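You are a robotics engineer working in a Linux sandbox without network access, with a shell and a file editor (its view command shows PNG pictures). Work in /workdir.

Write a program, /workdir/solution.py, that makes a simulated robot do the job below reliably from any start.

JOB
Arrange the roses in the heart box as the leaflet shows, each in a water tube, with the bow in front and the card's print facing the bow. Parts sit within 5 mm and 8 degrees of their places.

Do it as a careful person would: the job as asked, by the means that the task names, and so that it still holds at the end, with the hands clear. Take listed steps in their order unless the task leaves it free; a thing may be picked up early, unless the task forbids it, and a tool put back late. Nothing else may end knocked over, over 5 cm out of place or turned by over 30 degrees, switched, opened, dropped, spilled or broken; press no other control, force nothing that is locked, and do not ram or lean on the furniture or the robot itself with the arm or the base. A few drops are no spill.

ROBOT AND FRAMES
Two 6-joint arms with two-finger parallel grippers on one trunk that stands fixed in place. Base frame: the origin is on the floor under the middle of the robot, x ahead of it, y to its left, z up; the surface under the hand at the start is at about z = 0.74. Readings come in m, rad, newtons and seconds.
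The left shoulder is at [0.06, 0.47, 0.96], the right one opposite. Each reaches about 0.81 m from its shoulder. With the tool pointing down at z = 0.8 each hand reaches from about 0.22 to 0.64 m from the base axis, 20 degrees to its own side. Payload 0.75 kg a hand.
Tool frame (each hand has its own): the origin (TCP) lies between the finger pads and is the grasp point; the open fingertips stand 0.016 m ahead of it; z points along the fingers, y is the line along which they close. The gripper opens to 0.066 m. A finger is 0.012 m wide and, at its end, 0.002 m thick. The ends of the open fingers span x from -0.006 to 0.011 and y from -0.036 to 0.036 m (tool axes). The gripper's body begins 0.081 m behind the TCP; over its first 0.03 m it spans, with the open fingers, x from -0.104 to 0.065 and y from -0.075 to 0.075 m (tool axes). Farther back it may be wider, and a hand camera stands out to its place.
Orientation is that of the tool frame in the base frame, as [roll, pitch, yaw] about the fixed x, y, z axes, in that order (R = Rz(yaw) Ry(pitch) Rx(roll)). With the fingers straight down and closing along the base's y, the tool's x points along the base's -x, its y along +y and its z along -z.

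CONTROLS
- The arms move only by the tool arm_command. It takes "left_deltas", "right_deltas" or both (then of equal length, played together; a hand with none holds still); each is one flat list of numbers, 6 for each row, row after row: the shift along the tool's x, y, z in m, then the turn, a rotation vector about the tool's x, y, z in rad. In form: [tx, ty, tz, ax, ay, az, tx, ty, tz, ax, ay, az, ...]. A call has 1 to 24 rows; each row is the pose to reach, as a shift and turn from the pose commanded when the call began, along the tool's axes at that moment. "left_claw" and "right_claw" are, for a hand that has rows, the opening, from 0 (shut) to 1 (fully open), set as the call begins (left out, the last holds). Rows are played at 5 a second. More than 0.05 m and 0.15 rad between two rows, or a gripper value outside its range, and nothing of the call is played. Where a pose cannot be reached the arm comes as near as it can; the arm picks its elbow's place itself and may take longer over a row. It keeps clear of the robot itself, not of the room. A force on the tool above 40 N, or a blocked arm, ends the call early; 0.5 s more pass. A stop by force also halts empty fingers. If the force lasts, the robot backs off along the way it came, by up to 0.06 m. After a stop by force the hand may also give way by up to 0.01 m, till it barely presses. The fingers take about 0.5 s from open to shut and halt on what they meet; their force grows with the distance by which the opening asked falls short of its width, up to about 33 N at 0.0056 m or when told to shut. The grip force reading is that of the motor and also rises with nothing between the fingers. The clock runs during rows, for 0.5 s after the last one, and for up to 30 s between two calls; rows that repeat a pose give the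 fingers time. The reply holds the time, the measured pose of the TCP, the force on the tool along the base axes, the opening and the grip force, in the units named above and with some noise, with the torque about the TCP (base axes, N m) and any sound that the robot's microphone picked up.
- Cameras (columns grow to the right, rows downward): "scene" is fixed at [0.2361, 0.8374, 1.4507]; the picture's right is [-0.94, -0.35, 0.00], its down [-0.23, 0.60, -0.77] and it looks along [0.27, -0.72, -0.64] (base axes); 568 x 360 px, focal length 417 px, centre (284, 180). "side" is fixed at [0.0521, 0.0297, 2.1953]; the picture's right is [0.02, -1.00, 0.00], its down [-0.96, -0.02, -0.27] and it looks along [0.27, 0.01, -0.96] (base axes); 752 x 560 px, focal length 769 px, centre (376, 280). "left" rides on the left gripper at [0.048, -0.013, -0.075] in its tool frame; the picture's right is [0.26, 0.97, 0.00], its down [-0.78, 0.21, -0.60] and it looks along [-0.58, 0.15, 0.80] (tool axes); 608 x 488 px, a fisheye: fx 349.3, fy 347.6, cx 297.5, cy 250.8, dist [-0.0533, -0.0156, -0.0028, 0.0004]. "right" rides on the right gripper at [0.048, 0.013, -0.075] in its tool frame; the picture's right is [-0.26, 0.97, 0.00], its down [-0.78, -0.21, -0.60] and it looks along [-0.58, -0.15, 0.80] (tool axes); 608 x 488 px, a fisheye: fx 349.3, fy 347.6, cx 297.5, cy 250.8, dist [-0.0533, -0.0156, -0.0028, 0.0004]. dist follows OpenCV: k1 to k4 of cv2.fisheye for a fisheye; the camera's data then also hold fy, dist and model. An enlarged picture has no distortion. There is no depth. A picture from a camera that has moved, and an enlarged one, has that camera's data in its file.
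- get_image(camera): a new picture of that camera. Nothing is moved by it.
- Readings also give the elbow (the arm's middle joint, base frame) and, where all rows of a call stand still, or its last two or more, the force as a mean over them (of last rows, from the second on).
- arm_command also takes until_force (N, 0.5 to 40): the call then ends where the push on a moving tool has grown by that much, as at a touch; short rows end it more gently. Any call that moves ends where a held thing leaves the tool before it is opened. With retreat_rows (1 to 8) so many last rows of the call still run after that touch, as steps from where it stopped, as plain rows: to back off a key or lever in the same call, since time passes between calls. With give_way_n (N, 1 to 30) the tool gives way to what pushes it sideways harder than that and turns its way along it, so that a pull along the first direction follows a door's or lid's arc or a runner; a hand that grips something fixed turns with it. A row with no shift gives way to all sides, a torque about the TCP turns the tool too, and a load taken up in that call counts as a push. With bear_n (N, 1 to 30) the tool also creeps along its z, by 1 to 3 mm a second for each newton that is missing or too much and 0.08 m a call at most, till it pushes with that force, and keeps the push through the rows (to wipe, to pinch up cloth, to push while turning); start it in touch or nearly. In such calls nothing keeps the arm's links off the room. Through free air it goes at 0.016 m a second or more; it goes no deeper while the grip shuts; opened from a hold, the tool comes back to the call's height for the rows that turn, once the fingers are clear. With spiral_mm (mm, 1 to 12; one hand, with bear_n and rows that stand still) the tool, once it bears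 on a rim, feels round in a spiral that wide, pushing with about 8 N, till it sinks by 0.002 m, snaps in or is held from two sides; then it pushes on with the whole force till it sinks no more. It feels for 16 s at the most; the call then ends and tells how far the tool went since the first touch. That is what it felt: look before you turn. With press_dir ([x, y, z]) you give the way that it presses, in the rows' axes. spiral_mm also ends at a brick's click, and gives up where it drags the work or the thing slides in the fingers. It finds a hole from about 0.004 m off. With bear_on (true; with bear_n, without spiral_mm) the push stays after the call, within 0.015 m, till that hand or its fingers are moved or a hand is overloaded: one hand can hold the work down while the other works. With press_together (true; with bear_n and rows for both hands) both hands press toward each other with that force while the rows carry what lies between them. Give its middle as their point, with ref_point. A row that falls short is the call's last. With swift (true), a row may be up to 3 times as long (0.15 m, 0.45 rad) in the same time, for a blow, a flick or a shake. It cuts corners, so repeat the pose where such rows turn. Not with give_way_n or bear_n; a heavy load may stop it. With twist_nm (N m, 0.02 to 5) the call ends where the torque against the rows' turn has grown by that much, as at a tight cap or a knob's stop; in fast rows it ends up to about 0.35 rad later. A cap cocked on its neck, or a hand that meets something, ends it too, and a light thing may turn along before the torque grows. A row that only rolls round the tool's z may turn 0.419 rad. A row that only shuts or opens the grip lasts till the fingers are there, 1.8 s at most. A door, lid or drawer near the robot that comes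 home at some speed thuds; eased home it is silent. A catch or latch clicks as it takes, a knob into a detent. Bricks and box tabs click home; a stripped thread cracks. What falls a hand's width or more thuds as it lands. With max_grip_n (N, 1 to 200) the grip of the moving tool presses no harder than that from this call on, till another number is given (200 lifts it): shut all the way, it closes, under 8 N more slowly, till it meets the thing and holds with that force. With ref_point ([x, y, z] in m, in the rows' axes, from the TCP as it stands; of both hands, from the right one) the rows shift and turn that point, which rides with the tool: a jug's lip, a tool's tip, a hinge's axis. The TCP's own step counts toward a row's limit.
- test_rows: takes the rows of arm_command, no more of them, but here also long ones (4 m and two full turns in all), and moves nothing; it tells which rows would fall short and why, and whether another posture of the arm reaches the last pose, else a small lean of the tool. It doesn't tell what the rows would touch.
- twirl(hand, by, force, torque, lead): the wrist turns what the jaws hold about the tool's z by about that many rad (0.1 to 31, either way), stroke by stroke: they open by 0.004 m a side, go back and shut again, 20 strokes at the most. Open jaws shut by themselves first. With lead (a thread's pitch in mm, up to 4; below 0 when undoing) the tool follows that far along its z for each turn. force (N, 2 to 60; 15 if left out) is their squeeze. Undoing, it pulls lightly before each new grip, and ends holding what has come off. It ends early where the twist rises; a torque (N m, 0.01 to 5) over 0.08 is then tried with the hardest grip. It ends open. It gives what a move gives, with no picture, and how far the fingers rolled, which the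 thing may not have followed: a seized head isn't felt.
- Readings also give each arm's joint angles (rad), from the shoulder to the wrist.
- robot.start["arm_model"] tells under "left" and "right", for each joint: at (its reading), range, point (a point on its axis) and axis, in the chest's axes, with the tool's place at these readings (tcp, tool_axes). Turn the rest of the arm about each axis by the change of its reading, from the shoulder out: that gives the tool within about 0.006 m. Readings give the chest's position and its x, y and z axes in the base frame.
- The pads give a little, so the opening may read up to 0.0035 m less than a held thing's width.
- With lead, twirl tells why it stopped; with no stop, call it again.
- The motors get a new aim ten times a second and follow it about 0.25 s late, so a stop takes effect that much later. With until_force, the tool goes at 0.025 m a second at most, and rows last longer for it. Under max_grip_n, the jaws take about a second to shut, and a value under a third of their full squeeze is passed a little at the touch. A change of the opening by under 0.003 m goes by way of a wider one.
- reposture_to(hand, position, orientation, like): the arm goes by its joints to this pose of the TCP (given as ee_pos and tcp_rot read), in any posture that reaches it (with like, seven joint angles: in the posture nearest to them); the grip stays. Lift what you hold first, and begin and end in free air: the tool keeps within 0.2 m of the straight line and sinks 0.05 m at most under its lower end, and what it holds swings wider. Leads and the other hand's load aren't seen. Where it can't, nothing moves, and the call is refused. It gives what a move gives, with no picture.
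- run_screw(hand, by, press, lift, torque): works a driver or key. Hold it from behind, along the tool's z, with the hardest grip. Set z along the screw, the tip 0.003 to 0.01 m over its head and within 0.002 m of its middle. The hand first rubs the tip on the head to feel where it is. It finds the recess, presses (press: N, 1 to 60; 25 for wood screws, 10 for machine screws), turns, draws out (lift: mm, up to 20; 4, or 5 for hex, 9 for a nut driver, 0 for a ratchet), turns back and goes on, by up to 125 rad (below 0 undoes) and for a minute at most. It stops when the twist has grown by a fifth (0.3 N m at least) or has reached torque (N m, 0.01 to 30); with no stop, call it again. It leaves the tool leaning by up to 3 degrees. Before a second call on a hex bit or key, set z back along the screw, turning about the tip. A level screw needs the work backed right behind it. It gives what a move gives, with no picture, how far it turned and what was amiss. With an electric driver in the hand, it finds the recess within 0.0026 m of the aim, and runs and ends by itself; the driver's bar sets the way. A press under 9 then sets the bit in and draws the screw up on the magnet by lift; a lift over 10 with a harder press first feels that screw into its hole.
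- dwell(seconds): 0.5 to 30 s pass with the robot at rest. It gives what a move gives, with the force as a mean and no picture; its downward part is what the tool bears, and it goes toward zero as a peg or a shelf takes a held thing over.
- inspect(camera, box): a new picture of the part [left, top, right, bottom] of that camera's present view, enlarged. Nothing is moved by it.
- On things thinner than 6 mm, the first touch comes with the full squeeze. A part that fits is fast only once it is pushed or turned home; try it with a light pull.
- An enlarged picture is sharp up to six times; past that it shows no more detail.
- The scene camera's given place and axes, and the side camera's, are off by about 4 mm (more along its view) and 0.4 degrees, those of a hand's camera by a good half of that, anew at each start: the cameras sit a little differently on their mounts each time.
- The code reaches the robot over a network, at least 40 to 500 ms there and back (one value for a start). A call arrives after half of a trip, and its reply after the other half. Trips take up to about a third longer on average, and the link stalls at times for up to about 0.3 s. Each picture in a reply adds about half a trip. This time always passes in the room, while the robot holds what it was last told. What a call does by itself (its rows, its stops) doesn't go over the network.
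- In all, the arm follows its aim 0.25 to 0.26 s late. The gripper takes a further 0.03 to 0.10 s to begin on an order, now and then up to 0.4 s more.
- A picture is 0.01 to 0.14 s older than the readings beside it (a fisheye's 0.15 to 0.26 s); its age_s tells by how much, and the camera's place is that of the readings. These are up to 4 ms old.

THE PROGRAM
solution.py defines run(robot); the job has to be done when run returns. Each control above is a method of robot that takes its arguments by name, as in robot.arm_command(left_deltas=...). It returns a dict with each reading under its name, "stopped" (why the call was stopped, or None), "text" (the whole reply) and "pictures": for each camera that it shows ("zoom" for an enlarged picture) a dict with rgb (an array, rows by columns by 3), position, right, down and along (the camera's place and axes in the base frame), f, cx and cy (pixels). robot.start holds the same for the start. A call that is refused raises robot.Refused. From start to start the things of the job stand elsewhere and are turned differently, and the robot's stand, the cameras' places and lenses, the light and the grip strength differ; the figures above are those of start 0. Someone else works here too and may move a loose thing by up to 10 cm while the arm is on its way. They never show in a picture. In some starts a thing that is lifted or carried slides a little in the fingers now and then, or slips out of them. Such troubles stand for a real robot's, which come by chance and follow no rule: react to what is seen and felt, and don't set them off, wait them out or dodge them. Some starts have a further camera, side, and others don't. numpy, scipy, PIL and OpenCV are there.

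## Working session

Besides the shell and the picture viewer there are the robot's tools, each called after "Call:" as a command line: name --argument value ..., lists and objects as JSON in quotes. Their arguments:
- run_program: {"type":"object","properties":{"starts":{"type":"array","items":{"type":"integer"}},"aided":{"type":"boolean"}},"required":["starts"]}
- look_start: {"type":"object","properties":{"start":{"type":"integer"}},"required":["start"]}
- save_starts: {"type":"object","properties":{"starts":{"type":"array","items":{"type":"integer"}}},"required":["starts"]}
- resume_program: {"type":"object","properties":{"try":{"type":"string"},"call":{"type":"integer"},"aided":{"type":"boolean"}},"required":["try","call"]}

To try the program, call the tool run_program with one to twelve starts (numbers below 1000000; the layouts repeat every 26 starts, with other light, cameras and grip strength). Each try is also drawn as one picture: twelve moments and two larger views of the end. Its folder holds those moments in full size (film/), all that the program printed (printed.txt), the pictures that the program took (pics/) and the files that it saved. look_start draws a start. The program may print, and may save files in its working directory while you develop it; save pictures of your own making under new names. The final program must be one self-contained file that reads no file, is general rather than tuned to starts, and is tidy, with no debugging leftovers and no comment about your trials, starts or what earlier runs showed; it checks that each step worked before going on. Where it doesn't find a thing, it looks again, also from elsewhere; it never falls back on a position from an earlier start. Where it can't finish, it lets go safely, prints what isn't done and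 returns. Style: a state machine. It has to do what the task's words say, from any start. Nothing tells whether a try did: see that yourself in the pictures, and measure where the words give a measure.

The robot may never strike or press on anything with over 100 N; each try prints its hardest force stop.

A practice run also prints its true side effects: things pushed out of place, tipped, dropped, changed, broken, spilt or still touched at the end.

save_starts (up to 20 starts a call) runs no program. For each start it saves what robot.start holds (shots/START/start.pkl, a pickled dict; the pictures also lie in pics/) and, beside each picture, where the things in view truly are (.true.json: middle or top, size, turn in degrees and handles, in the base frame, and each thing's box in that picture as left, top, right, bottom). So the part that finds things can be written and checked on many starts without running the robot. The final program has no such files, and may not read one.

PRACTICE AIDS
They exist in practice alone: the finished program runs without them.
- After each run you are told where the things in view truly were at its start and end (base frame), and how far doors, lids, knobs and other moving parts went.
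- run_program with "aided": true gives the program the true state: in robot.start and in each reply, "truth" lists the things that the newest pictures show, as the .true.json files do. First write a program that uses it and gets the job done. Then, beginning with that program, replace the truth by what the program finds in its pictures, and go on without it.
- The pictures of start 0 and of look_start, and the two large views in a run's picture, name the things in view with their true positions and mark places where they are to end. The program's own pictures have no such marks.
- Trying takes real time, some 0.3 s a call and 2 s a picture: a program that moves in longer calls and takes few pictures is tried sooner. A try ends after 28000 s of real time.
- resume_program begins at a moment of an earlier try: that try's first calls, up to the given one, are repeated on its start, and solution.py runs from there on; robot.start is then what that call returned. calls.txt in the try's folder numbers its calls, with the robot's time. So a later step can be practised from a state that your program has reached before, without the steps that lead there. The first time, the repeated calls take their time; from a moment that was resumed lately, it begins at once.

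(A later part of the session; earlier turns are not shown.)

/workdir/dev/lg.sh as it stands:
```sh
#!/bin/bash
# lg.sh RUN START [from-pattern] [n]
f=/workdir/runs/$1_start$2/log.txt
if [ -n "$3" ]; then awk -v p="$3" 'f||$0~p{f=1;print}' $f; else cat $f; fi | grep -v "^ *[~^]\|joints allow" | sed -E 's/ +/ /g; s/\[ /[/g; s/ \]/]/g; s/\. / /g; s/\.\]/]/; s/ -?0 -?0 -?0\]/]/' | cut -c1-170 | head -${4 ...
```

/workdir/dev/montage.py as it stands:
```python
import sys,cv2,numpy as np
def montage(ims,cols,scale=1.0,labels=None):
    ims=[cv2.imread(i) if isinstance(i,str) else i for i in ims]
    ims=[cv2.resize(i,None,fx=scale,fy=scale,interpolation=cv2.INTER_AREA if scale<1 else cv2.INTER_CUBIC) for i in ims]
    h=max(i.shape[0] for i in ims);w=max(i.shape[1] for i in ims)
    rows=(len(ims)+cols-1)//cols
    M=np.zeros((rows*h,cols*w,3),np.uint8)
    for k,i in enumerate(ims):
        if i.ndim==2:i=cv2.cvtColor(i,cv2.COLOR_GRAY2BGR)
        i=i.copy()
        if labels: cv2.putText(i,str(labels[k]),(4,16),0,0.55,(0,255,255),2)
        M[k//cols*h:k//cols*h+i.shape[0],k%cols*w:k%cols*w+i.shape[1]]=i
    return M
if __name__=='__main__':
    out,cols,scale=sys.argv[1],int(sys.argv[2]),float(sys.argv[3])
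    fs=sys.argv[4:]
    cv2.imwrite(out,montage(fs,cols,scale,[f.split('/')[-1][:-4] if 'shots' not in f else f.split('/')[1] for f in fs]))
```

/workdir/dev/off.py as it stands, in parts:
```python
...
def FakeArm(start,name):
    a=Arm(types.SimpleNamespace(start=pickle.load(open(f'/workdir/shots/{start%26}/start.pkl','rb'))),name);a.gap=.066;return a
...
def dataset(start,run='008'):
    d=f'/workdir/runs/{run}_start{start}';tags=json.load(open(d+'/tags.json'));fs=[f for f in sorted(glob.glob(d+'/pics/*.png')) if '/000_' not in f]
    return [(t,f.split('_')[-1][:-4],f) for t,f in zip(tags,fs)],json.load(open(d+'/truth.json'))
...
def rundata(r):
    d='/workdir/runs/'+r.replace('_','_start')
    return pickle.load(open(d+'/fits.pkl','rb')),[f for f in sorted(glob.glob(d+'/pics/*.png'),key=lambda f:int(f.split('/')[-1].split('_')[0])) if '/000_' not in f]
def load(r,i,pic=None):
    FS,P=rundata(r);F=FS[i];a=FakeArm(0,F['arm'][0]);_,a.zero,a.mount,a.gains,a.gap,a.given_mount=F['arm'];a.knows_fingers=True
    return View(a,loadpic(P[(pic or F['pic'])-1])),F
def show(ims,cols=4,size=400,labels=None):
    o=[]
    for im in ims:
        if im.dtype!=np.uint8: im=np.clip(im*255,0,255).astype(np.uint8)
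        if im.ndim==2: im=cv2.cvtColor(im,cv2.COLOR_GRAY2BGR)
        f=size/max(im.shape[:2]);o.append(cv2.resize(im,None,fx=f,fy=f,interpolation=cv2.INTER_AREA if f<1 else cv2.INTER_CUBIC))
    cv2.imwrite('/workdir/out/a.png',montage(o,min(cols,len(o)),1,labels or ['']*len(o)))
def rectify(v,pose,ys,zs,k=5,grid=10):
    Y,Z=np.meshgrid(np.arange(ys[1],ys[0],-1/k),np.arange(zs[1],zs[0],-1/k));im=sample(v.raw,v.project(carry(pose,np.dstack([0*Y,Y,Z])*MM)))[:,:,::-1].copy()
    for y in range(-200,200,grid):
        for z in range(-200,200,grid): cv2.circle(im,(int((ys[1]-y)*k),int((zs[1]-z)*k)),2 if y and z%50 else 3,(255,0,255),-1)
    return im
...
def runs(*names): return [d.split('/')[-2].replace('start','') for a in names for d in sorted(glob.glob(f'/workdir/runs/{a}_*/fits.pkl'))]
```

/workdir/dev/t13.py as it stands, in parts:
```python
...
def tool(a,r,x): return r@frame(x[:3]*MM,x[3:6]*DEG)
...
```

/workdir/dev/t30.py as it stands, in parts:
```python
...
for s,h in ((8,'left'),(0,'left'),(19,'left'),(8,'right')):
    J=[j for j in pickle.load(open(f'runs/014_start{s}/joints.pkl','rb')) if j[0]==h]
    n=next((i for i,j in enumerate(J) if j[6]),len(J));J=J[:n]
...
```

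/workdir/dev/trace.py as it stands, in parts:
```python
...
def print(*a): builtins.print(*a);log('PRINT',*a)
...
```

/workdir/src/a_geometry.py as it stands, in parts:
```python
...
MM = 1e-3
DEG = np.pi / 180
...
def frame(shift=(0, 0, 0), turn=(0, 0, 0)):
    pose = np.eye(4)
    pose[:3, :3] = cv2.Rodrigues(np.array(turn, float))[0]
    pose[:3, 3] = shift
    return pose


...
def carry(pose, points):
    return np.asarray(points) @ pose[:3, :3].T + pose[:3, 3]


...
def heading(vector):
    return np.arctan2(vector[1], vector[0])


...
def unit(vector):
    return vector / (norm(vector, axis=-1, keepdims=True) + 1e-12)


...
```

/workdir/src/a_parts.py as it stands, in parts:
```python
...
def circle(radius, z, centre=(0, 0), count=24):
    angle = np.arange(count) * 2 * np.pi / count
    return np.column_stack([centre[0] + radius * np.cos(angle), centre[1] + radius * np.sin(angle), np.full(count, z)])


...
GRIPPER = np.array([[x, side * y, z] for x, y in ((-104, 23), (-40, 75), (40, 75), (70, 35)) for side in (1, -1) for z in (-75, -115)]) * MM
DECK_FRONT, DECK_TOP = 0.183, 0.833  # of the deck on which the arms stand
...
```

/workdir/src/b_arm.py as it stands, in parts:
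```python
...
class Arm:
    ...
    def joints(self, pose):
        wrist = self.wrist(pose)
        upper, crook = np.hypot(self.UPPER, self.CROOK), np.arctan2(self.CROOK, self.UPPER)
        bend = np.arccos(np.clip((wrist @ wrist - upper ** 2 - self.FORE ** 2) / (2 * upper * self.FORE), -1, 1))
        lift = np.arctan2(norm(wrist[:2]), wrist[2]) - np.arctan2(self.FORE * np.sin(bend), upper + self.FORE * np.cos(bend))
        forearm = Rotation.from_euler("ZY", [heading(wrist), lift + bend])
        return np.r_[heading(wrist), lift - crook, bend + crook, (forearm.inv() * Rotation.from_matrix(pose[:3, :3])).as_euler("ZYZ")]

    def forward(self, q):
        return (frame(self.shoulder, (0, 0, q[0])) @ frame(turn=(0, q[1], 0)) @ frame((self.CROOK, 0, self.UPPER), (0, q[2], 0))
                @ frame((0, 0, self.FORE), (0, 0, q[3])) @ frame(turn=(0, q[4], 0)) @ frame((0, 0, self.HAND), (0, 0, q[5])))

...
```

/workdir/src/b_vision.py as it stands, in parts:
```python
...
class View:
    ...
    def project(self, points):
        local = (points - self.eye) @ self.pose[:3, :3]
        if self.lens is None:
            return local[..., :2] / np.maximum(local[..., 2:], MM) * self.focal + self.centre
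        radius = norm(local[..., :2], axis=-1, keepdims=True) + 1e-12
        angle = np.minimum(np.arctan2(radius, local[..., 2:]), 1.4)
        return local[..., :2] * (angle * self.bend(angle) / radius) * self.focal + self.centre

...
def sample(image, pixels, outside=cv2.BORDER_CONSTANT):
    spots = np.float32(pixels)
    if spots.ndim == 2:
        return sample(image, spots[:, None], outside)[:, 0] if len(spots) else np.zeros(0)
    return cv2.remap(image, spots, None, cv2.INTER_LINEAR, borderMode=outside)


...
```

View /workdir/out/a.png

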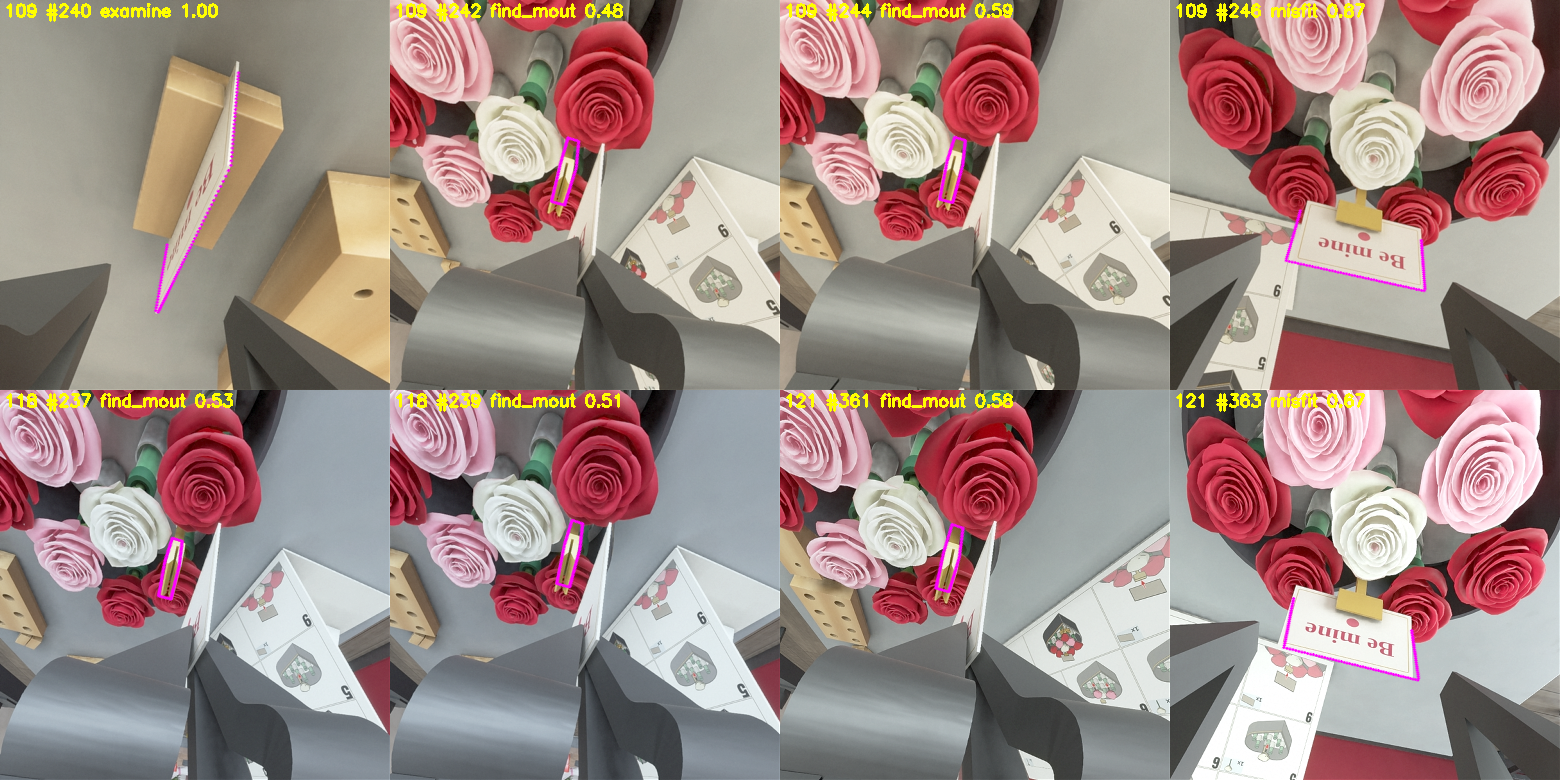

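```bash
cd /workdir; cat > dev/t39.py <<'E'
exec(open('/workdir/dev/off.py').read())
ims=[]
for r,i,j in(('018_109',246,244),('018_121',363,361)):
    v,F=load(r,i);P=F['guess']@frame((0,-.003,-.009),(0,0,np.pi/2))  # origin = model clip top
    ims.append(rectify(v,P,(-45,45),(-35,50),6))
    v,F=load(r,j);t=np.arange(-30,30,.12)*MM;G=carry(F['guess'],np.dstack([*np.meshgrid(t,t),np.zeros((len(t),len(t)))]));u=v.project(G)
    im=sample(v.raw,u)[:,:,::-1].copy()
    for x in range(-20,21,10):
        for y in range(-20,21,10): cv2.circle(im,(int((x+30)/.12),int((y+30)/.12)),2,(255,0,255),-1)
    ims+=[im,sample(v.yellow,u)*.7+.2]
show(ims,3,480)
E
python3 dev/t39.py; grep -A1 "STATE check_part the card holder" runs/018_*/log.txt | grep misfit | sed 's/.*sup//'
```

```text
 0.66 n 172 [ 0.  -0.2  2.5  0.2  0.   0.1]
 0.53 n 167 [ 0.   0.4 -0.2  0.2  0.  -0.8]
 0.80 n 173 [ 0.   2.   2.6 -0.5  0.  -0.7]
 0.59 n 167 [-0.   1.9 -1.7  0.4  0.  -0.3]
 0.63 n 173 [ 0.   1.7  1.1 -0.4 -0.  -2.5]
 0.73 n 174 [ 0.  -0.9  2.5  0.9 -0.  -0.2]
 0.77 n 173 [ 0.   0.1  2.8  0.  -0.  -0.3]
 0.63 n 179 [ 0.   0.4  7.   0.2 -0.  -0.3]
 0.77 n 176 [ 0.   0.7  2.8 -0.6  0.  -3.9]
 0.78 n 177 [ 0.   1.7  5.8 -0.9  0.  -0.9]
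 0.78 n 175 [ 0.  -1.6  4.6  0.6 -0.   0.2]
```

View /workdir/out/a.png

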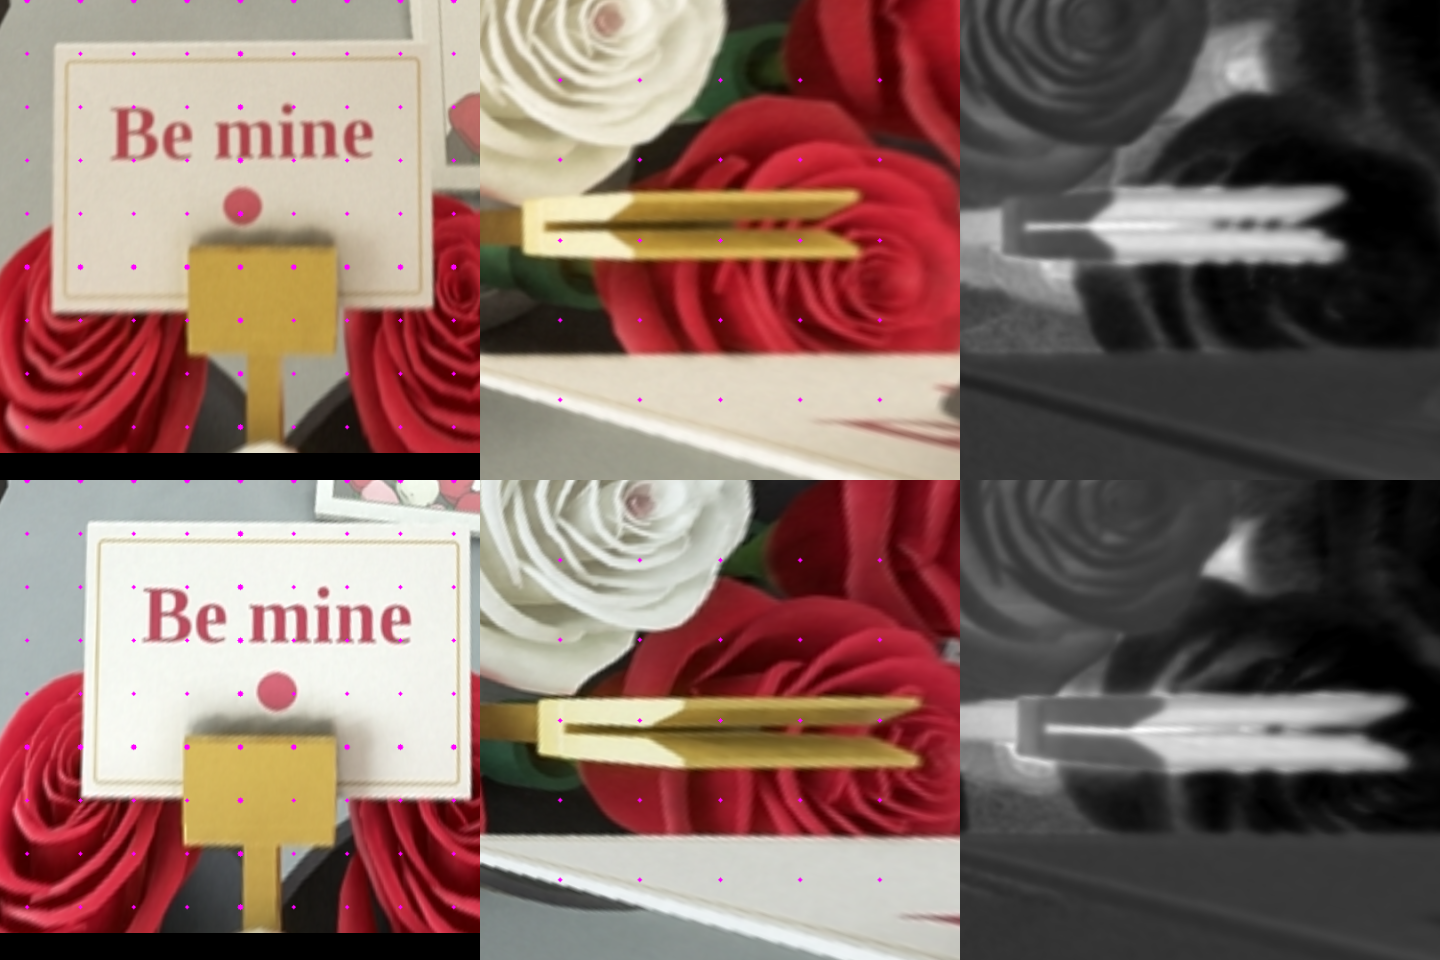

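```bash
cd /workdir; for s in 108 110 113 122; do dev/lg.sh 018 $s "STATE take_rose rose 8" 5; done; dev/lg.sh 018 108 "STATE take_tube tube 5" 12;  dev/lg.sh 018 111 "STATE take_rose rose 2" 22; dev/lg.sh 018 117 "" 12; dev/lg.sh 018 125 "STATE take_over_rose rose 7" 18; dev/lg.sh 018 121 "STATE take_rose rose 1" 30;  dev/lg.sh 018 124 "STATE take_bow" 24
```

```text
STATE take_rose rose 8 (red) t=995 call 595 cpu 80
 fit#225 recognise rose rack sup 1.00 n 72 [-2.8 -0 5.8 0 0 -0.7]
 fit#226 recognise rose rack sup 1.00 n 72 [0.2 -0.4 5.8 0 0 -0.1]
 TROUBLE no red rose is to be seen
STATE recover rose 8 (red) t=1000 call 598 cpu 81
STATE take_rose rose 8 (red) t=889 call 483 cpu 62
 fit#200 recognise rose rack sup 1.00 n 73 [-0.3 -0.6 1.1 0 0 0.5]
 fit#201 recognise rose rack sup 1.00 n 73 [-0.3 -0.6 1.1 0 0 -0.1]
 TROUBLE no red rose is to be seen
STATE recover rose 8 (red) t=895 call 486 cpu 62
STATE take_rose rose 8 (red) t=774 call 482 cpu 62
 fit#202 recognise rose rack sup 0.94 n 66 [-0.4 2.7 1.6 0 0 -0.1]
 fit#203 recognise rose rack sup 0.94 n 66 [-0.1 -0.3 1.5 0 0 -0.1]
 TROUBLE no red rose is to be seen
STATE recover rose 8 (red) t=779 call 485 cpu 63
STATE take_rose rose 8 (red) t=911 call 515 cpu 76
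 fit#209 recognise rose rack sup 0.97 n 64 [0.2 0 1.7 0 0 0.7]
 fit#210 recognise rose rack sup 0.98 n 64 [0.2 -0.1 1.7 0 0 -0.1]
 TROUBLE no red rose is to be seen
STATE recover rose 8 (red) t=917 call 518 cpu 76
STATE take_tube tube 5 t=227 call 149 cpu 20
 fit#82 examine sup 0.89 n 125 [1 -1 0 0.4 -0.2 -0]
 move left take_tube [4 -7.4 14.2 -1.2 -1.9 -1.5] gap 36.6
 move left g [5.5 -6 14 -1.2 -1.9 -1.4] gap 36.6
 move left g [6.1 -5.3 13.9 -1.1 -2 -1.3] gap 36.6
 move left g [6.1 -5.6 13.8 -1.1 -1.9 -1.3] gap 36.6
 move left g [6.4 -6.1 13.7 -1.3 -2.1 -1.5] gap 36.6
 settle [6.4 -6.1 13.7 -1.3 -2.1 -1.5]
 grip 0.0
 TROUBLE the fingers missed the tube
STATE recover tube 5 t=242 call 158 cpu 20
 move left recover [1.6 0.9 -2.1 0.2 0.3 0.3] gap 48.9
STATE take_rose rose 2 (pink) t=439 call 278 cpu 36
 fit#119 recognise rose rack sup 0.97 n 61 [-1.3 0.1 2.6 0 0 -1.9]
 fit#120 recognise rose rack sup 0.97 n 61 [-1.3 0.1 2.6 0 0 0.3]
 fit#121 bloom pink sup 0.97 n 12 [0 0 0]
 settle [-0.1 -0.5 -0.8 -0.1 -0 0.2]
 grip 44.9
 move right take_rose [-0.1 0.8 1.2 0.1 0 0.1] gap 44.9
STATE pass_rose rose 2 (pink) t=455 call 287 cpu 36
 fit#122 fit_held sup 0.95 n 187 [0 0.7 0 -2.9 -3.4 -0.1]
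 fit#123 find_mouth sup 0.98 n 60 [-2.9 -0.2 0]
 settle [0.1 -0.1 0.4 0.2 0 0.1]
 move right enter [0.2 0 0.9 0.2 0 0.1] gap 44.9
 fit#124 fit_held sup 0.84 n 144 [-0 -0.9 -0.1 -0.1 -5.7 -0.2]
 move right seat [-0.5 0.6 0.6 0.2 -0 0.1] gap 44.9
 TEXT 470.4 heard: thud, thud
 TRUTH short pink rose [0.094, 0.231, 0.095] 87.0 123 [0.035, 0.156]
STATE take_over_rose rose 2 (pink) t=470 call 296 cpu 40
 TEXT 474.4 heard: thud, thud
 fit#125 find_mouth sup 0.88 n 25 [2.2 2.1 0]
 fit#126 find_lean sup 0.00 n 101 [0 -0 -0]
 TROUBLE the rose does not stand where it was put
STATE recover rose 2 (pink) t=480 call 299 cpu 40
STATE survey the insert t=0 call 0 cpu 0
 move left station_views [3.3 -0.6 2.3 -0.1 -0.3 -0] gap 66.0
 TROUBLE the box is not to be seen
STATE recover the insert t=35 call 31 cpu 4
STATE survey the insert t=39 call 36 cpu 4
 TROUBLE the box is not to be seen
STATE recover the insert t=70 call 66 cpu 6
STATE survey the insert t=74 call 71 cpu 6
 TROUBLE the box is not to be seen
STATE recover the insert t=104 call 101 cpu 9
STATE survey the insert t=109 call 106 cpu 9
 TROUBLE the box is not to be seen
STATE take_over_rose rose 7 (red) t=772 call 476 cpu 100
 fit#199 find_mouth sup 0.89 n 48 [-3.9 9.8 0]
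 fit#200 find_lean sup 0.93 n 103 [0.1 -0.2 0 0 6.9 0]
 fit#201 find_mouth sup 1.00 n 19 [2.3 -6.1 0]
 settle [0.1 -0.2 0.5 0 -0 -0.2]
 grip 41.9
 move left take_over_rose [0 0.7 -1.7 0.2 0.1 0.2] gap 41.9
STATE set_part rose 7 (red) t=793 call 485 cpu 101
 fit#202 fit_held sup 0.44 n 192 [0 2.9 -0.2 -4.2 0.2 -0]
 TROUBLE the rose sits wrong in the fingers
STATE recover rose 7 (red) t=799 call 488 cpu 105
 move left recover [-0.6 -0.3 -1.3 -0.2 0.1 0] gap 41.9
 fit#203 recognise box sup 0.80 n 89 [-2 -3.2 -1.2 0 0 0.2]
STATE set_part rose 7 (red) t=810 call 495 cpu 105
 fit#204 fit_held sup 0.47 n 195 [0 2.1 -0.1 -3.6 -0.3 0]
 TROUBLE the rose sits wrong in the fingers
STATE recover rose 7 (red) t=812 call 497 cpu 109
 move left recover [-0.5 0.2 -0.5 -0.1 0.1 0.1] gap 41.9
STATE take_rose rose 1 (white) t=312 call 221 cpu 28
 fit#109 recognise rose rack sup 1.00 n 75 [-0.1 0.7 -2.7 0 0 -0.3]
 fit#110 recognise rose rack sup 1.00 n 75 [-1.8 -8.2 -2.8 0 0 0.2]
 fit#111 bloom white sup 0.99 n 16 [-0 0 0]
 settle [0.2 -0.1 -0.4 0.1 -0.2 0]
 grip 45.2
 move right take_rose [-1 0.3 0.3 -0.1 0.1 -0.1] gap 45.2
STATE pass_rose rose 1 (white) t=326 call 229 cpu 29
 fit#112 fit_held sup 0.90 n 189 [0 -0.1 0 -0.6 -3.6 -0]
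 fit#113 find_mouth sup 0.98 n 60 [-2.4 7.3 0]
 settle [-0.4 -0.3 0 -0.1 0.2 0.2]
 move right enter [-0.9 0.1 -0.9 -0 0.4 0.2] gap 45.2
 fit#114 fit_held sup 0.83 n 135 [0 -0.8 -0.1 0.2 -7.2 -0.2]
 NOT IN
 fit#115 fit_held sup 0.91 n 190 [0 -0.1 0 -0.2 0.1 -0]
 fit#116 find_mouth sup 0.98 n 60 [2.1 -0.6 0]
 settle [0.2 -0.8 -0.7 -0 0.2 -0.1]
 move right enter [-0.7 0.1 -0.9 -0.4 0.2 -0.1] gap 44.9
 fit#117 fit_held sup 0.85 n 133 [0 0.1 0 -0.5 -7.5 -0]
 NOT IN
 fit#118 fit_held sup 0.90 n 191 [0 0.1 -0 -0.1 -0.1 -0]
 fit#119 find_mouth sup 1.00 n 60 [-0.2 0.1 0]
 settle [-0.1 -0.7 -1.2 -0.1 0.1 0.1]
 move right enter [-0.5 -0.6 -1.1 -0.1 0.2 0] gap 44.9
 fit#120 fit_held sup 0.86 n 125 [0 -0.2 -0 -0.5 -8.2 -0.3]
 NOT IN
 fit#121 fit_held sup 0.89 n 191 [0 0.1 0 0.1 0.1 0]
 fit#122 find_mouth sup 0.97 n 60 [-0.1 -0.2 0]
 settle [-0.2 0.3 -1 0 -0 -0.1]
 move right enter [-0.8 -0.5 -0.5 -0.1 0.1 0] gap 44.9
STATE take_bow the bow t=1094 call 595 cpu 125
 fit#231 recognise pick block sup 1.00 n 85 [-0.4 1.2 2.1 0 0 1.6]
 fit#232 recognise pick block sup 1.00 n 85 [-0.3 1.2 2.1 0 0 0.3]
 fit#233 examine sup 0.78 n 183 [3.4 0.3 0 -0.2 -0.2 0.1]
 settle [0.1 0.1 -0 -0.2 -0 0]
 grip 13.0
 move left take_bow [0.6 1.2 -0.3 -0.1 -0.1 -0.1] gap 13.0
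STATE set_part the bow t=1108 call 602 cpu 126
 fit#234 fit_held sup 0.75 n 72 [-0 0 0 -0.5 -0.4 -0]
 fit#235 find_mouth sup 0.63 n 75 [5.8 -0.9 0]
 settle [-0.3 -1.1 -0.3 0 0.2 -0.2]
 move left enter [2.2 -0.7 1.5 -0.3 -0 -0] gap 13.1
 fit#236 fit_held sup 0.62 n 68 [0 -0 0 -0.2 1.2 0]
 move left seat [1.4 -0.9 1.7 -0.1 -0.1 0.2] gap 13.1
STATE check_part the bow t=1120 call 610 cpu 127
 fit#237 misfit sup 0.35 n 165 [0.2 0 21.2 -0 0.1 5.7]
 TROUBLE the bow is not in its place
STATE recover the bow t=1125 call 612 cpu 127
 move left recover [0.3 0.1 -0.6 -0.2 -0.2 0] gap 66.0
 fit#238 recognise box sup 0.73 n 96 [-3 1.7 0.5 0 0 -0.1]
 fit#239 recognise box sup 0.73 n 91 [0 7.6 0.5 0 0 -0.2]
 fit#240 misfit sup 0.33 n 165 [0.6 -0 21 -0 0 6.5]
STATE take_bow the bow t=1143 call 623 cpu 128
 fit#241 recognise pick block sup 0.97 n 68 [1 1.1 0.7 0 0 2.4]
```

```bash
cd /workdir; python3 dev/fits.py 018_110:201 018_108:82 018_111:123,124 018_125:199,201,202 018_121:114 018_124:233,235,236,237 -w -s 390 -c 4
```

```text
(no output)
```

View /workdir/out/a.png

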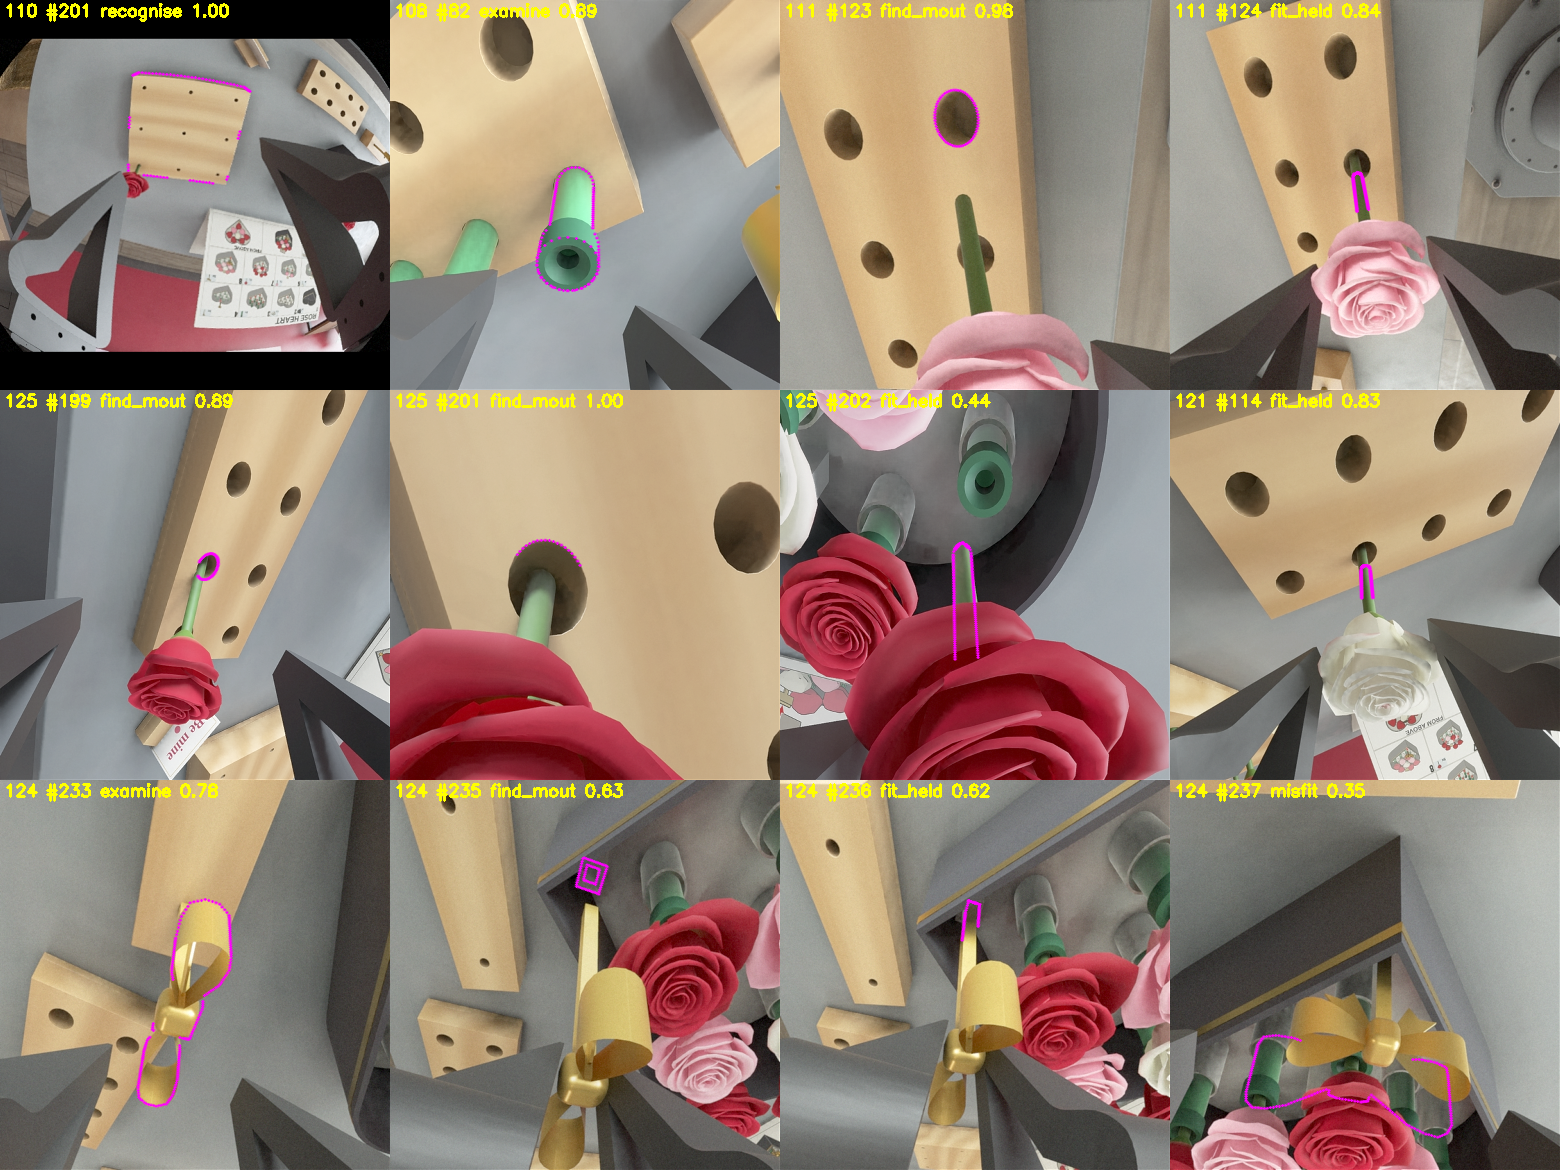

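```bash
cd /workdir; grep -h "would meet" runs/018_start1{19,24}/log.txt | cut -c1-220 | head -1; grep -h "would meet" runs/018_start124/log.txt | cut -c60-220; cat > dev/t40.py <<'E'
exec(open('/workdir/dev/off.py').read())
import collections
R=collections.defaultdict(list)
for r in runs(*sys.argv[1:]):
    FS,_=rundata(r);last=None
    for i,F in enumerate(FS):
        if F['state']=='pass_rose' and F['who']=='fit_held': last=i
        if F['who']=='find_lean' and last:
            v,G=load(r,last);last=None;ax=G['guess'][:3,2];d=unit(ax*[1,1,0]);loc=v.tool[:3,:3].T@d
            turn=heading(G['guess'][:3,:3].T@d)/DEG
            R[int(round(heading(d)/DEG/45)*45),int(round(np.arccos(ax[2])/DEG/8)*8),int(round(turn/20)*20)].append(int(round(np.arccos(F['pose'][2,2])/DEG)) if F['support']>.5 else 99)
for k in sorted(R): print(k,sorted(R[k]))
E
python3 dev/t40.py 017 018; dev/lg.sh 018 119 "STATE take_over_rose rose 8" 8;  dev/lg.sh 018 124 "STATE take_over_rose rose 4" 22; python3 dev/montage.py out/a.png 3 0.8 runs/018_start117/pics/00{1,2,3,4,5,6}_left.png
```

```text
  TEXT 835.7 left hand out of reach, approached as far as the arm can: row 5 (row 5: the arm would meet the robot's body; short by 0.005 m and 0.0 rad)
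he arm can: row 3 (row 3: the arm would meet the robot's body; short by 0.01 m and 0.0 rad)
he arm can: row 1 (row 1: the arm would meet the robot's body; short by 0.003 m and 0.0 rad)
(-135, 24, -140) [39, 39, 40, 40, 41]
(-135, 24, 40) [39, 39, 39, 39, 39, 39, 39, 39, 39, 39, 39, 39, 39, 39, 39, 39, 39, 39, 39, 39, 39, 39, 39, 40, 40, 40, 40, 40, 40, 40, 40, 40, 40, 40, 40, 40, 40, 40, 40, 40, 40, 40, 41, 41, 44, 44, 45, 45, 45, 45, 46]
(-135, 24, 140) [39, 40]
(-45, 24, -40) [39, 39, 39, 39, 39, 39, 40, 40, 40, 40, 40, 40, 40, 40, 41, 41, 41, 41, 42, 42, 42, 43, 45]
(135, 24, 40) [39, 40, 40, 40, 40, 40, 40, 40, 40, 40, 40, 40, 40, 40, 41, 42, 42, 42, 42, 43, 46, 49, 99]
STATE take_over_rose rose 8 (red) t=821 call 532 cpu 81
 fit#212 find_mouth sup 1.00 n 30 [-0.4 0.4 0]
 fit#213 find_lean sup 0.91 n 101 [-0.1 -0.1 0 -0 5.3 -0]
 fit#214 find_mouth sup 1.00 n 34 [-0.2 -0.3 0]
 TEXT 835.7 left hand out of reach, approached as far as the arm can: row 5 (row 5: the arm would meet the robot's body; short by 0.005 m and 0.0 rad)
 TROUBLE the left arm stopped: out of reach
STATE recover rose 8 (red) t=836 call 539 cpu 82
 move left recover [1 1.2 3.8 -0.5 -0.6 0.1] gap 66.0
STATE take_over_rose rose 4 (red) t=639 call 374 cpu 71
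 fit#156 find_mouth sup 0.98 n 40 [0.1 11 0]
 fit#157 find_lean sup 0.95 n 103 [0.1 -0.1 0 -0 10 0]
 fit#158 find_mouth sup 0.02 n 19 [-0.3 7.2 0]
 TEXT 655.5 left hand out of reach, approached as far as the arm can: row 3 (row 3: the arm would meet the robot's body; short by 0.01 m and 0.0 rad)
 TROUBLE the left arm stopped: out of reach
STATE recover rose 4 (red) t=656 call 381 cpu 71
 move left recover [-1 -6 5 -0.9 0.2 -1] gap 65.9
 fit#159 recognise box sup 0.74 n 160 [2.1 1.5 -1.3 0 0 -0.5]
 fit#160 recognise box sup 0.74 n 160 [-0.9 1.3 -1.5 0 0 -0.5]
 fit#161 recognise tube rack sup 0.70 n 70 [1.7 0.4 -1.8 0 0 -0.5]
 fit#162 recognise tube rack sup 0.70 n 70 [4.8 3.2 -1.8 0 0 -0.9]
STATE take_over_rose rose 4 (red) t=676 call 392 cpu 72
 fit#163 find_mouth sup 0.92 n 45 [1.2 17 0]
 fit#164 find_lean sup 0.94 n 103 [0.1 -0.1 0 0 6.8 -0]
 fit#165 find_mouth sup 1.00 n 18 [3.8 -8.2 0]
 TEXT 689.6 left hand out of reach, approached as far as the arm can: row 1 (row 1: the arm would meet the robot's body; short by 0.003 m and 0.0 rad)
 TROUBLE the left arm stopped: out of reach
STATE recover rose 4 (red) t=690 call 398 cpu 72
 move left recover [0.8 -1.7 5.7 -1.5 -0.6 0] gap 65.9
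 fit#166 recognise box sup 0.72 n 161 [2 1.7 -0.9 0 0 -0.2]
 fit#167 recognise box sup 0.72 n 161 [-1 1.6 -1.1 0 0 -0.3][ WARN:0@0.007] global loadsave.cpp:275 findDecoder imread_('runs/018_start117/pics/001_left.png'): can't open/read file: check file path/integrity
[ WARN:0@0.008] global loadsave.cpp:275 findDecoder imread_('runs/018_start117/pics/002_left.png'): can't open/read file: check file path/integrity
[ WARN:0@0.008] global loadsave.cpp:275 findDecoder imread_('runs/018_start117/pics/003_left.png'): can't open/read file: check file path/integrity
[ WARN:0@0.008] global loadsave.cpp:275 findDecoder imread_('runs/018_start117/pics/004_left.png'): can't open/read file: check file path/integrity
[ WARN:0@0.008] global loadsave.cpp:275 findDecoder imread_('runs/018_start117/pics/005_left.png'): can't open/read file: check file path/integrity
Traceback (most recent call last):
  File "/workdir/dev/montage.py", line 17, in <module>
    cv2.imwrite(out,montage(fs,cols,scale,[f.split('/')[-1][:-4] if 'shots' not in f else f.split('/')[1] for f in fs]))
                    ~~~~~~~^^^^^^^^^^^^^^^^^^^^^^^^^^^^^^^^^^^^^^^^^^^^^^^^^^^^^^^^^^^^^^^^^^^^^^^^^^^^^^^^^^^^^^^^^^^^
  File "/workdir/dev/montage.py", line 4, in montage
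    ims=[cv2.resize(i,None,fx=scale,fy=scale,interpolation=cv2.INTER_AREA if scale<1 else cv2.INTER_CUBIC) for i in ims]
         ~~~~~~~~~~^^^^^^^^^^^^^^^^^^^^^^^^^^^^^^^^^^^^^^^^^^^^^^^^^^^^^^^^^^^^^^^^^^^^^^^^^^^^^^^^^^^^^^^
cv2.error: OpenCV(4.12.0) /io/opencv/modules/imgproc/src/resize.cpp:4208: error: (-215:Assertion failed) !ssize.empty() in function 'resize'
```

View /workdir/out/a.png

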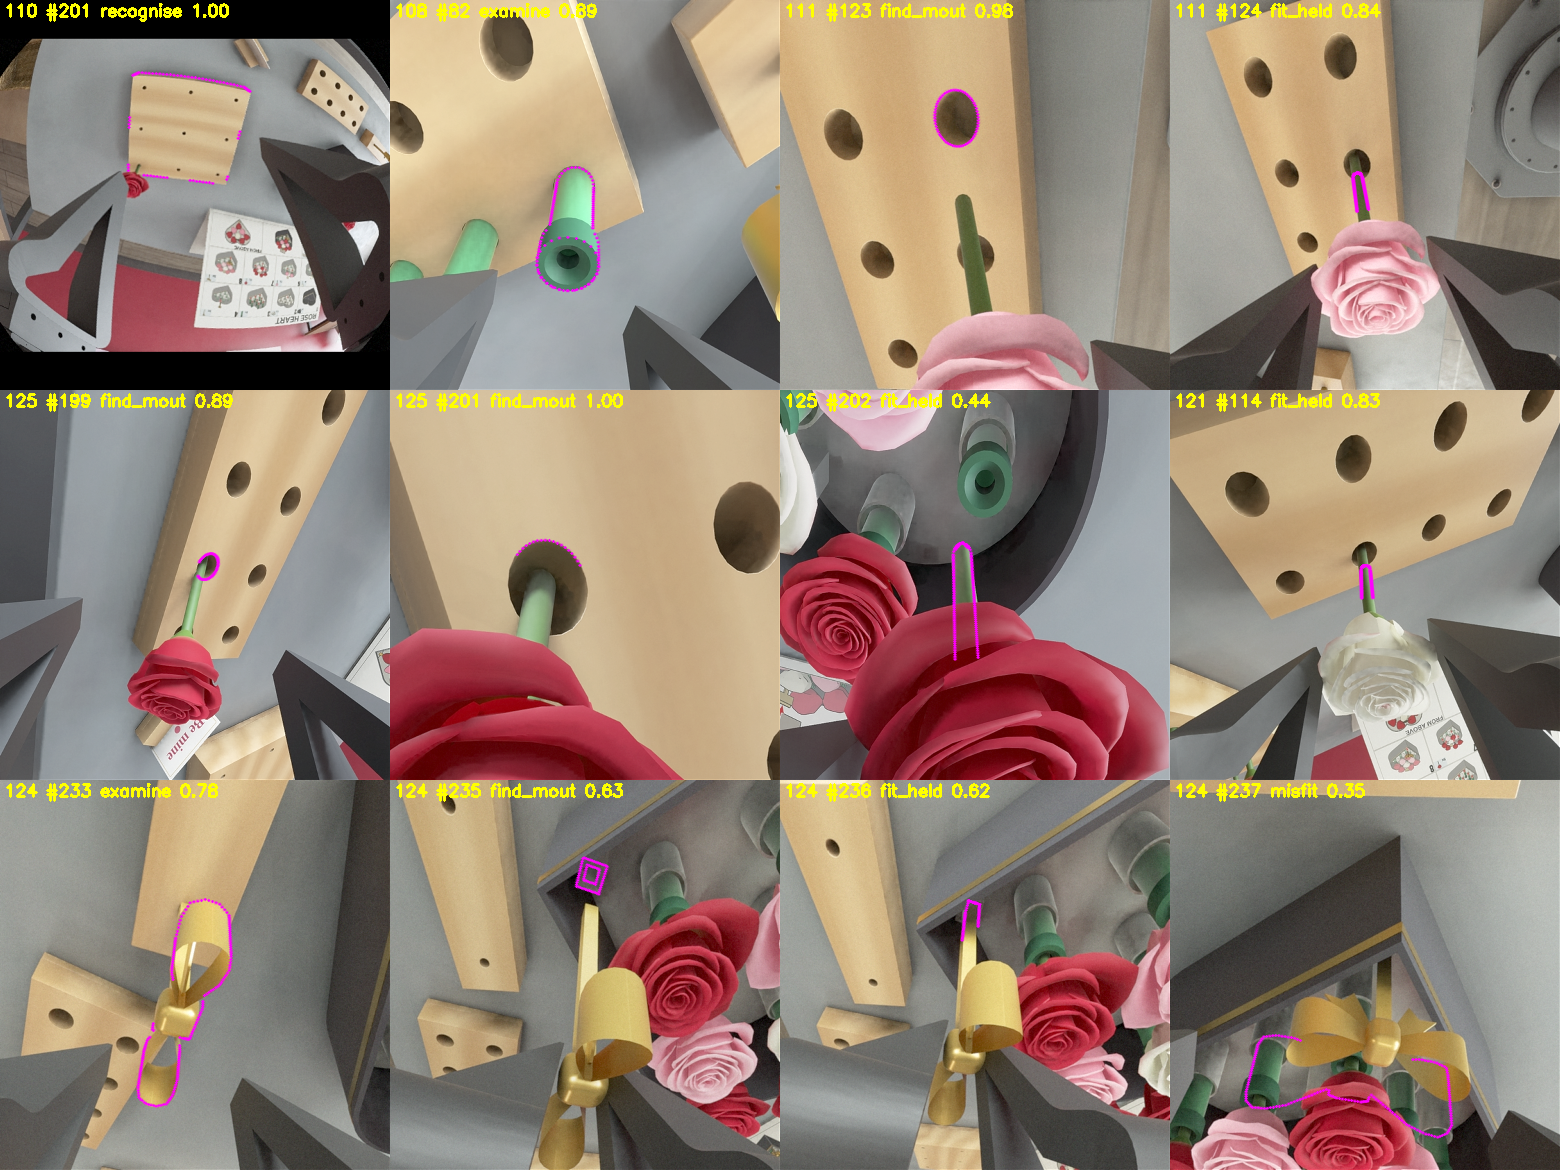

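```bash
cd /workdir; cat > dev/t41.py <<'E'
exec(open('/workdir/dev/off.py').read())
def room(p):
    x,_,z=carry(p,GRIPPER).T;return np.maximum(x-DECK_FRONT,z-DECK_TOP).min()*1e3
a=FakeArm(0,'left');b=FakeArm(0,'right')
for r in runs('018','017'):
    J=pickle.load(open('/workdir/runs/'+r.replace('_','_start')+'/joints.pkl','rb'))
    print(r,[(n,sorted(round(room(h.forward(j[3]))) for j in J if j[0]==n)[:3]) for n,h in(('left',a),('right',b))],end=' ')
    for t in {'018_119':[835.7,856.2],'018_124':[655.5,689.6]}.get(r,[]):
        j=next(j for j in J if j[1]>t);p=a.forward(j[3]);print('\n  stop',round(room(p)),p[:3,3]*1e3,p[:3,2],p[:3,0],j[3],end='')
    print()
E
python3 dev/t41.py; ls runs/018_start117/pics | head -14 | tr '\n' ' '
```

```text
018_108 [('left', [19, 22, 34]), ('right', [64, 65, 65])] 
018_109 [('left', [33, 35, 35]), ('right', [83, 84, 84])] 
018_110 [('left', [38, 38, 38]), ('right', [72, 72, 73])] 
018_111 [('left', [31, 32, 32]), ('right', [71, 72, 73])] 
018_113 [('left', [41, 41, 41]), ('right', [70, 70, 71])] 
018_117 [('left', [272, 292, 293]), ('right', [249, 251, 255])] 
018_118 [('left', [32, 32, 32]), ('right', [66, 66, 68])] 
018_119 [('left', [21, 21, 22]), ('right', [65, 66, 67])] 
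  stop 23 [229.   -1.2 841.4] [ 0.53  0.12 -0.84] [0.42 0.82 0.39] [-1.44  0.69  1.38  0.62  1.21  0.42]
  stop 21 [229.2  -3.4 840.8] [ 0.53  0.12 -0.84] [0.43 0.82 0.39] [-1.45  0.7   1.38  0.62  1.21  0.42]
018_121 [('left', [52, 55, 55]), ('right', [85, 89, 92])] 
018_122 [('left', [40, 41, 41]), ('right', [82, 82, 82])] 
018_124 [('left', [10, 10, 13]), ('right', [70, 71, 72])] 
  stop 13 [218.8  44.2 840.8] [ 0.46 -0.3  -0.84] [ 0.44 -0.74  0.5 ] [-1.39  0.36  2.    0.88  0.54  2.  ]
  stop 10 [233.4  31.8 829.4] [ 0.42 -0.27 -0.87] [ 0.44 -0.77  0.45] [-1.34  0.42  1.91  0.73  0.54  2.21]
018_125 [('left', [6, 7, 9]), ('right', [67, 67, 67])] 
017_11 [('left', [37, 37, 38]), ('right', [83, 84, 86])] 
017_34 [('left', [60, 60, 61]), ('right', [79, 79, 81])] 
017_37 [('left', [36, 38, 39]), ('right', [84, 85, 89])] 
017_42 [('left', [41, 42, 43]), ('right', [99, 113, 113])] 
017_52 [('left', [25, 26, 27]), ('right', [65, 65, 65])] 
017_54 [('left', [38, 39, 39]), ('right', [66, 67, 67])] 
017_59 [('left', [12, 13, 13]), ('right', [70, 70, 70])] 
017_64 [('left', [90, 90, 90]), ('right', [109, 120, 161])] 
000_left.json 000_left.png 000_right.json 000_right.png 000_scene.json 000_scene.png 000_side.json 000_side.png 006_left.json 006_left.png 008_left.json 008_left.png 010_left.json 010_left.png 
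```

```bash
cd /workdir; sed -i 's/^def room(p):/GRIPPER=np.array(list(product((-104,65),(-75,75),(-81,-111))))*MM\ndef room(p):/' dev/t41.py; python3 dev/t41.py | cut -c1-60; python3 dev/montage.py out/a.png 3 0.7 runs/018_start117/pics/0{06,08,10,12,14,16}_left.png
```

```text
018_108 [('left', [17, 19, 20]), ('right', [58, 59, 59])] 
018_109 [('left', [21, 23, 23]), ('right', [73, 74, 76])] 
018_110 [('left', [44, 44, 44]), ('right', [74, 77, 77])] 
018_111 [('left', [36, 37, 37]), ('right', [77, 78, 78])] 
018_113 [('left', [50, 50, 50]), ('right', [77, 77, 78])] 
018_117 [('left', [278, 297, 297]), ('right', [255, 256, 258
018_118 [('left', [21, 21, 21]), ('right', [67, 67, 68])] 
018_119 [('left', [6, 7, 7]), ('right', [71, 71, 72])] 
  stop 8 [229.   -1.2 841.4] [ 0.53  0.12 -0.84] [0.42 0.82 
  stop 6 [229.2  -3.4 840.8] [ 0.53  0.12 -0.84] [0.43 0.82 
018_121 [('left', [35, 35, 35]), ('right', [85, 86, 88])] 
018_122 [('left', [48, 48, 48]), ('right', [76, 76, 76])] 
018_124 [('left', [5, 5, 7]), ('right', [72, 75, 75])] 
  stop 7 [218.8  44.2 840.8] [ 0.46 -0.3  -0.84] [ 0.44 -0.7
  stop 5 [233.4  31.8 829.4] [ 0.42 -0.27 -0.87] [ 0.44 -0.7
018_125 [('left', [4, 4, 6]), ('right', [71, 72, 72])] 
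017_11 [('left', [24, 25, 25]), ('right', [74, 76, 78])] 
017_34 [('left', [45, 45, 46]), ('right', [78, 79, 80])] 
017_37 [('left', [24, 25, 27]), ('right', [76, 76, 82])] 
017_42 [('left', [49, 50, 51]), ('right', [106, 120, 120])] 
017_52 [('left', [19, 21, 22]), ('right', [65, 65, 65])] 
017_54 [('left', [44, 45, 45]), ('right', [72, 73, 73])] 
017_59 [('left', [20, 20, 20]), ('right', [75, 75, 76])] 
017_64 [('left', [75, 75, 76]), ('right', [95, 127, 157])] [ WARN:0@0.112] global loadsave.cpp:275 findDecoder imread_('runs/018_start117/pics/012_left.png'): can't open/read file: check file path/integrity
[ WARN:0@0.112] global loadsave.cpp:275 findDecoder imread_('runs/018_start117/pics/014_left.png'): can't open/read file: check file path/integrity
[ WARN:0@0.112] global loadsave.cpp:275 findDecoder imread_('runs/018_start117/pics/016_left.png'): can't open/read file: check file path/integrity
Traceback (most recent call last):
  File "/workdir/dev/montage.py", line 17, in <module>
    cv2.imwrite(out,montage(fs,cols,scale,[f.split('/')[-1][:-4] if 'shots' not in f else f.split('/')[1] for f in fs]))
                    ~~~~~~~^^^^^^^^^^^^^^^^^^^^^^^^^^^^^^^^^^^^^^^^^^^^^^^^^^^^^^^^^^^^^^^^^^^^^^^^^^^^^^^^^^^^^^^^^^^^
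  File "/workdir/dev/montage.py", line 4, in montage
    ims=[cv2.resize(i,None,fx=scale,fy=scale,interpolation=cv2.INTER_AREA if scale<1 else cv2.INTER_CUBIC) for i in ims]
         ~~~~~~~~~~^^^^^^^^^^^^^^^^^^^^^^^^^^^^^^^^^^^^^^^^^^^^^^^^^^^^^^^^^^^^^^^^^^^^^^^^^^^^^^^^^^^^^^^
cv2.error: OpenCV(4.12.0) /io/opencv/modules/imgproc/src/resize.cpp:4208: error: (-215:Assertion failed) !ssize.empty() in function 'resize'
```

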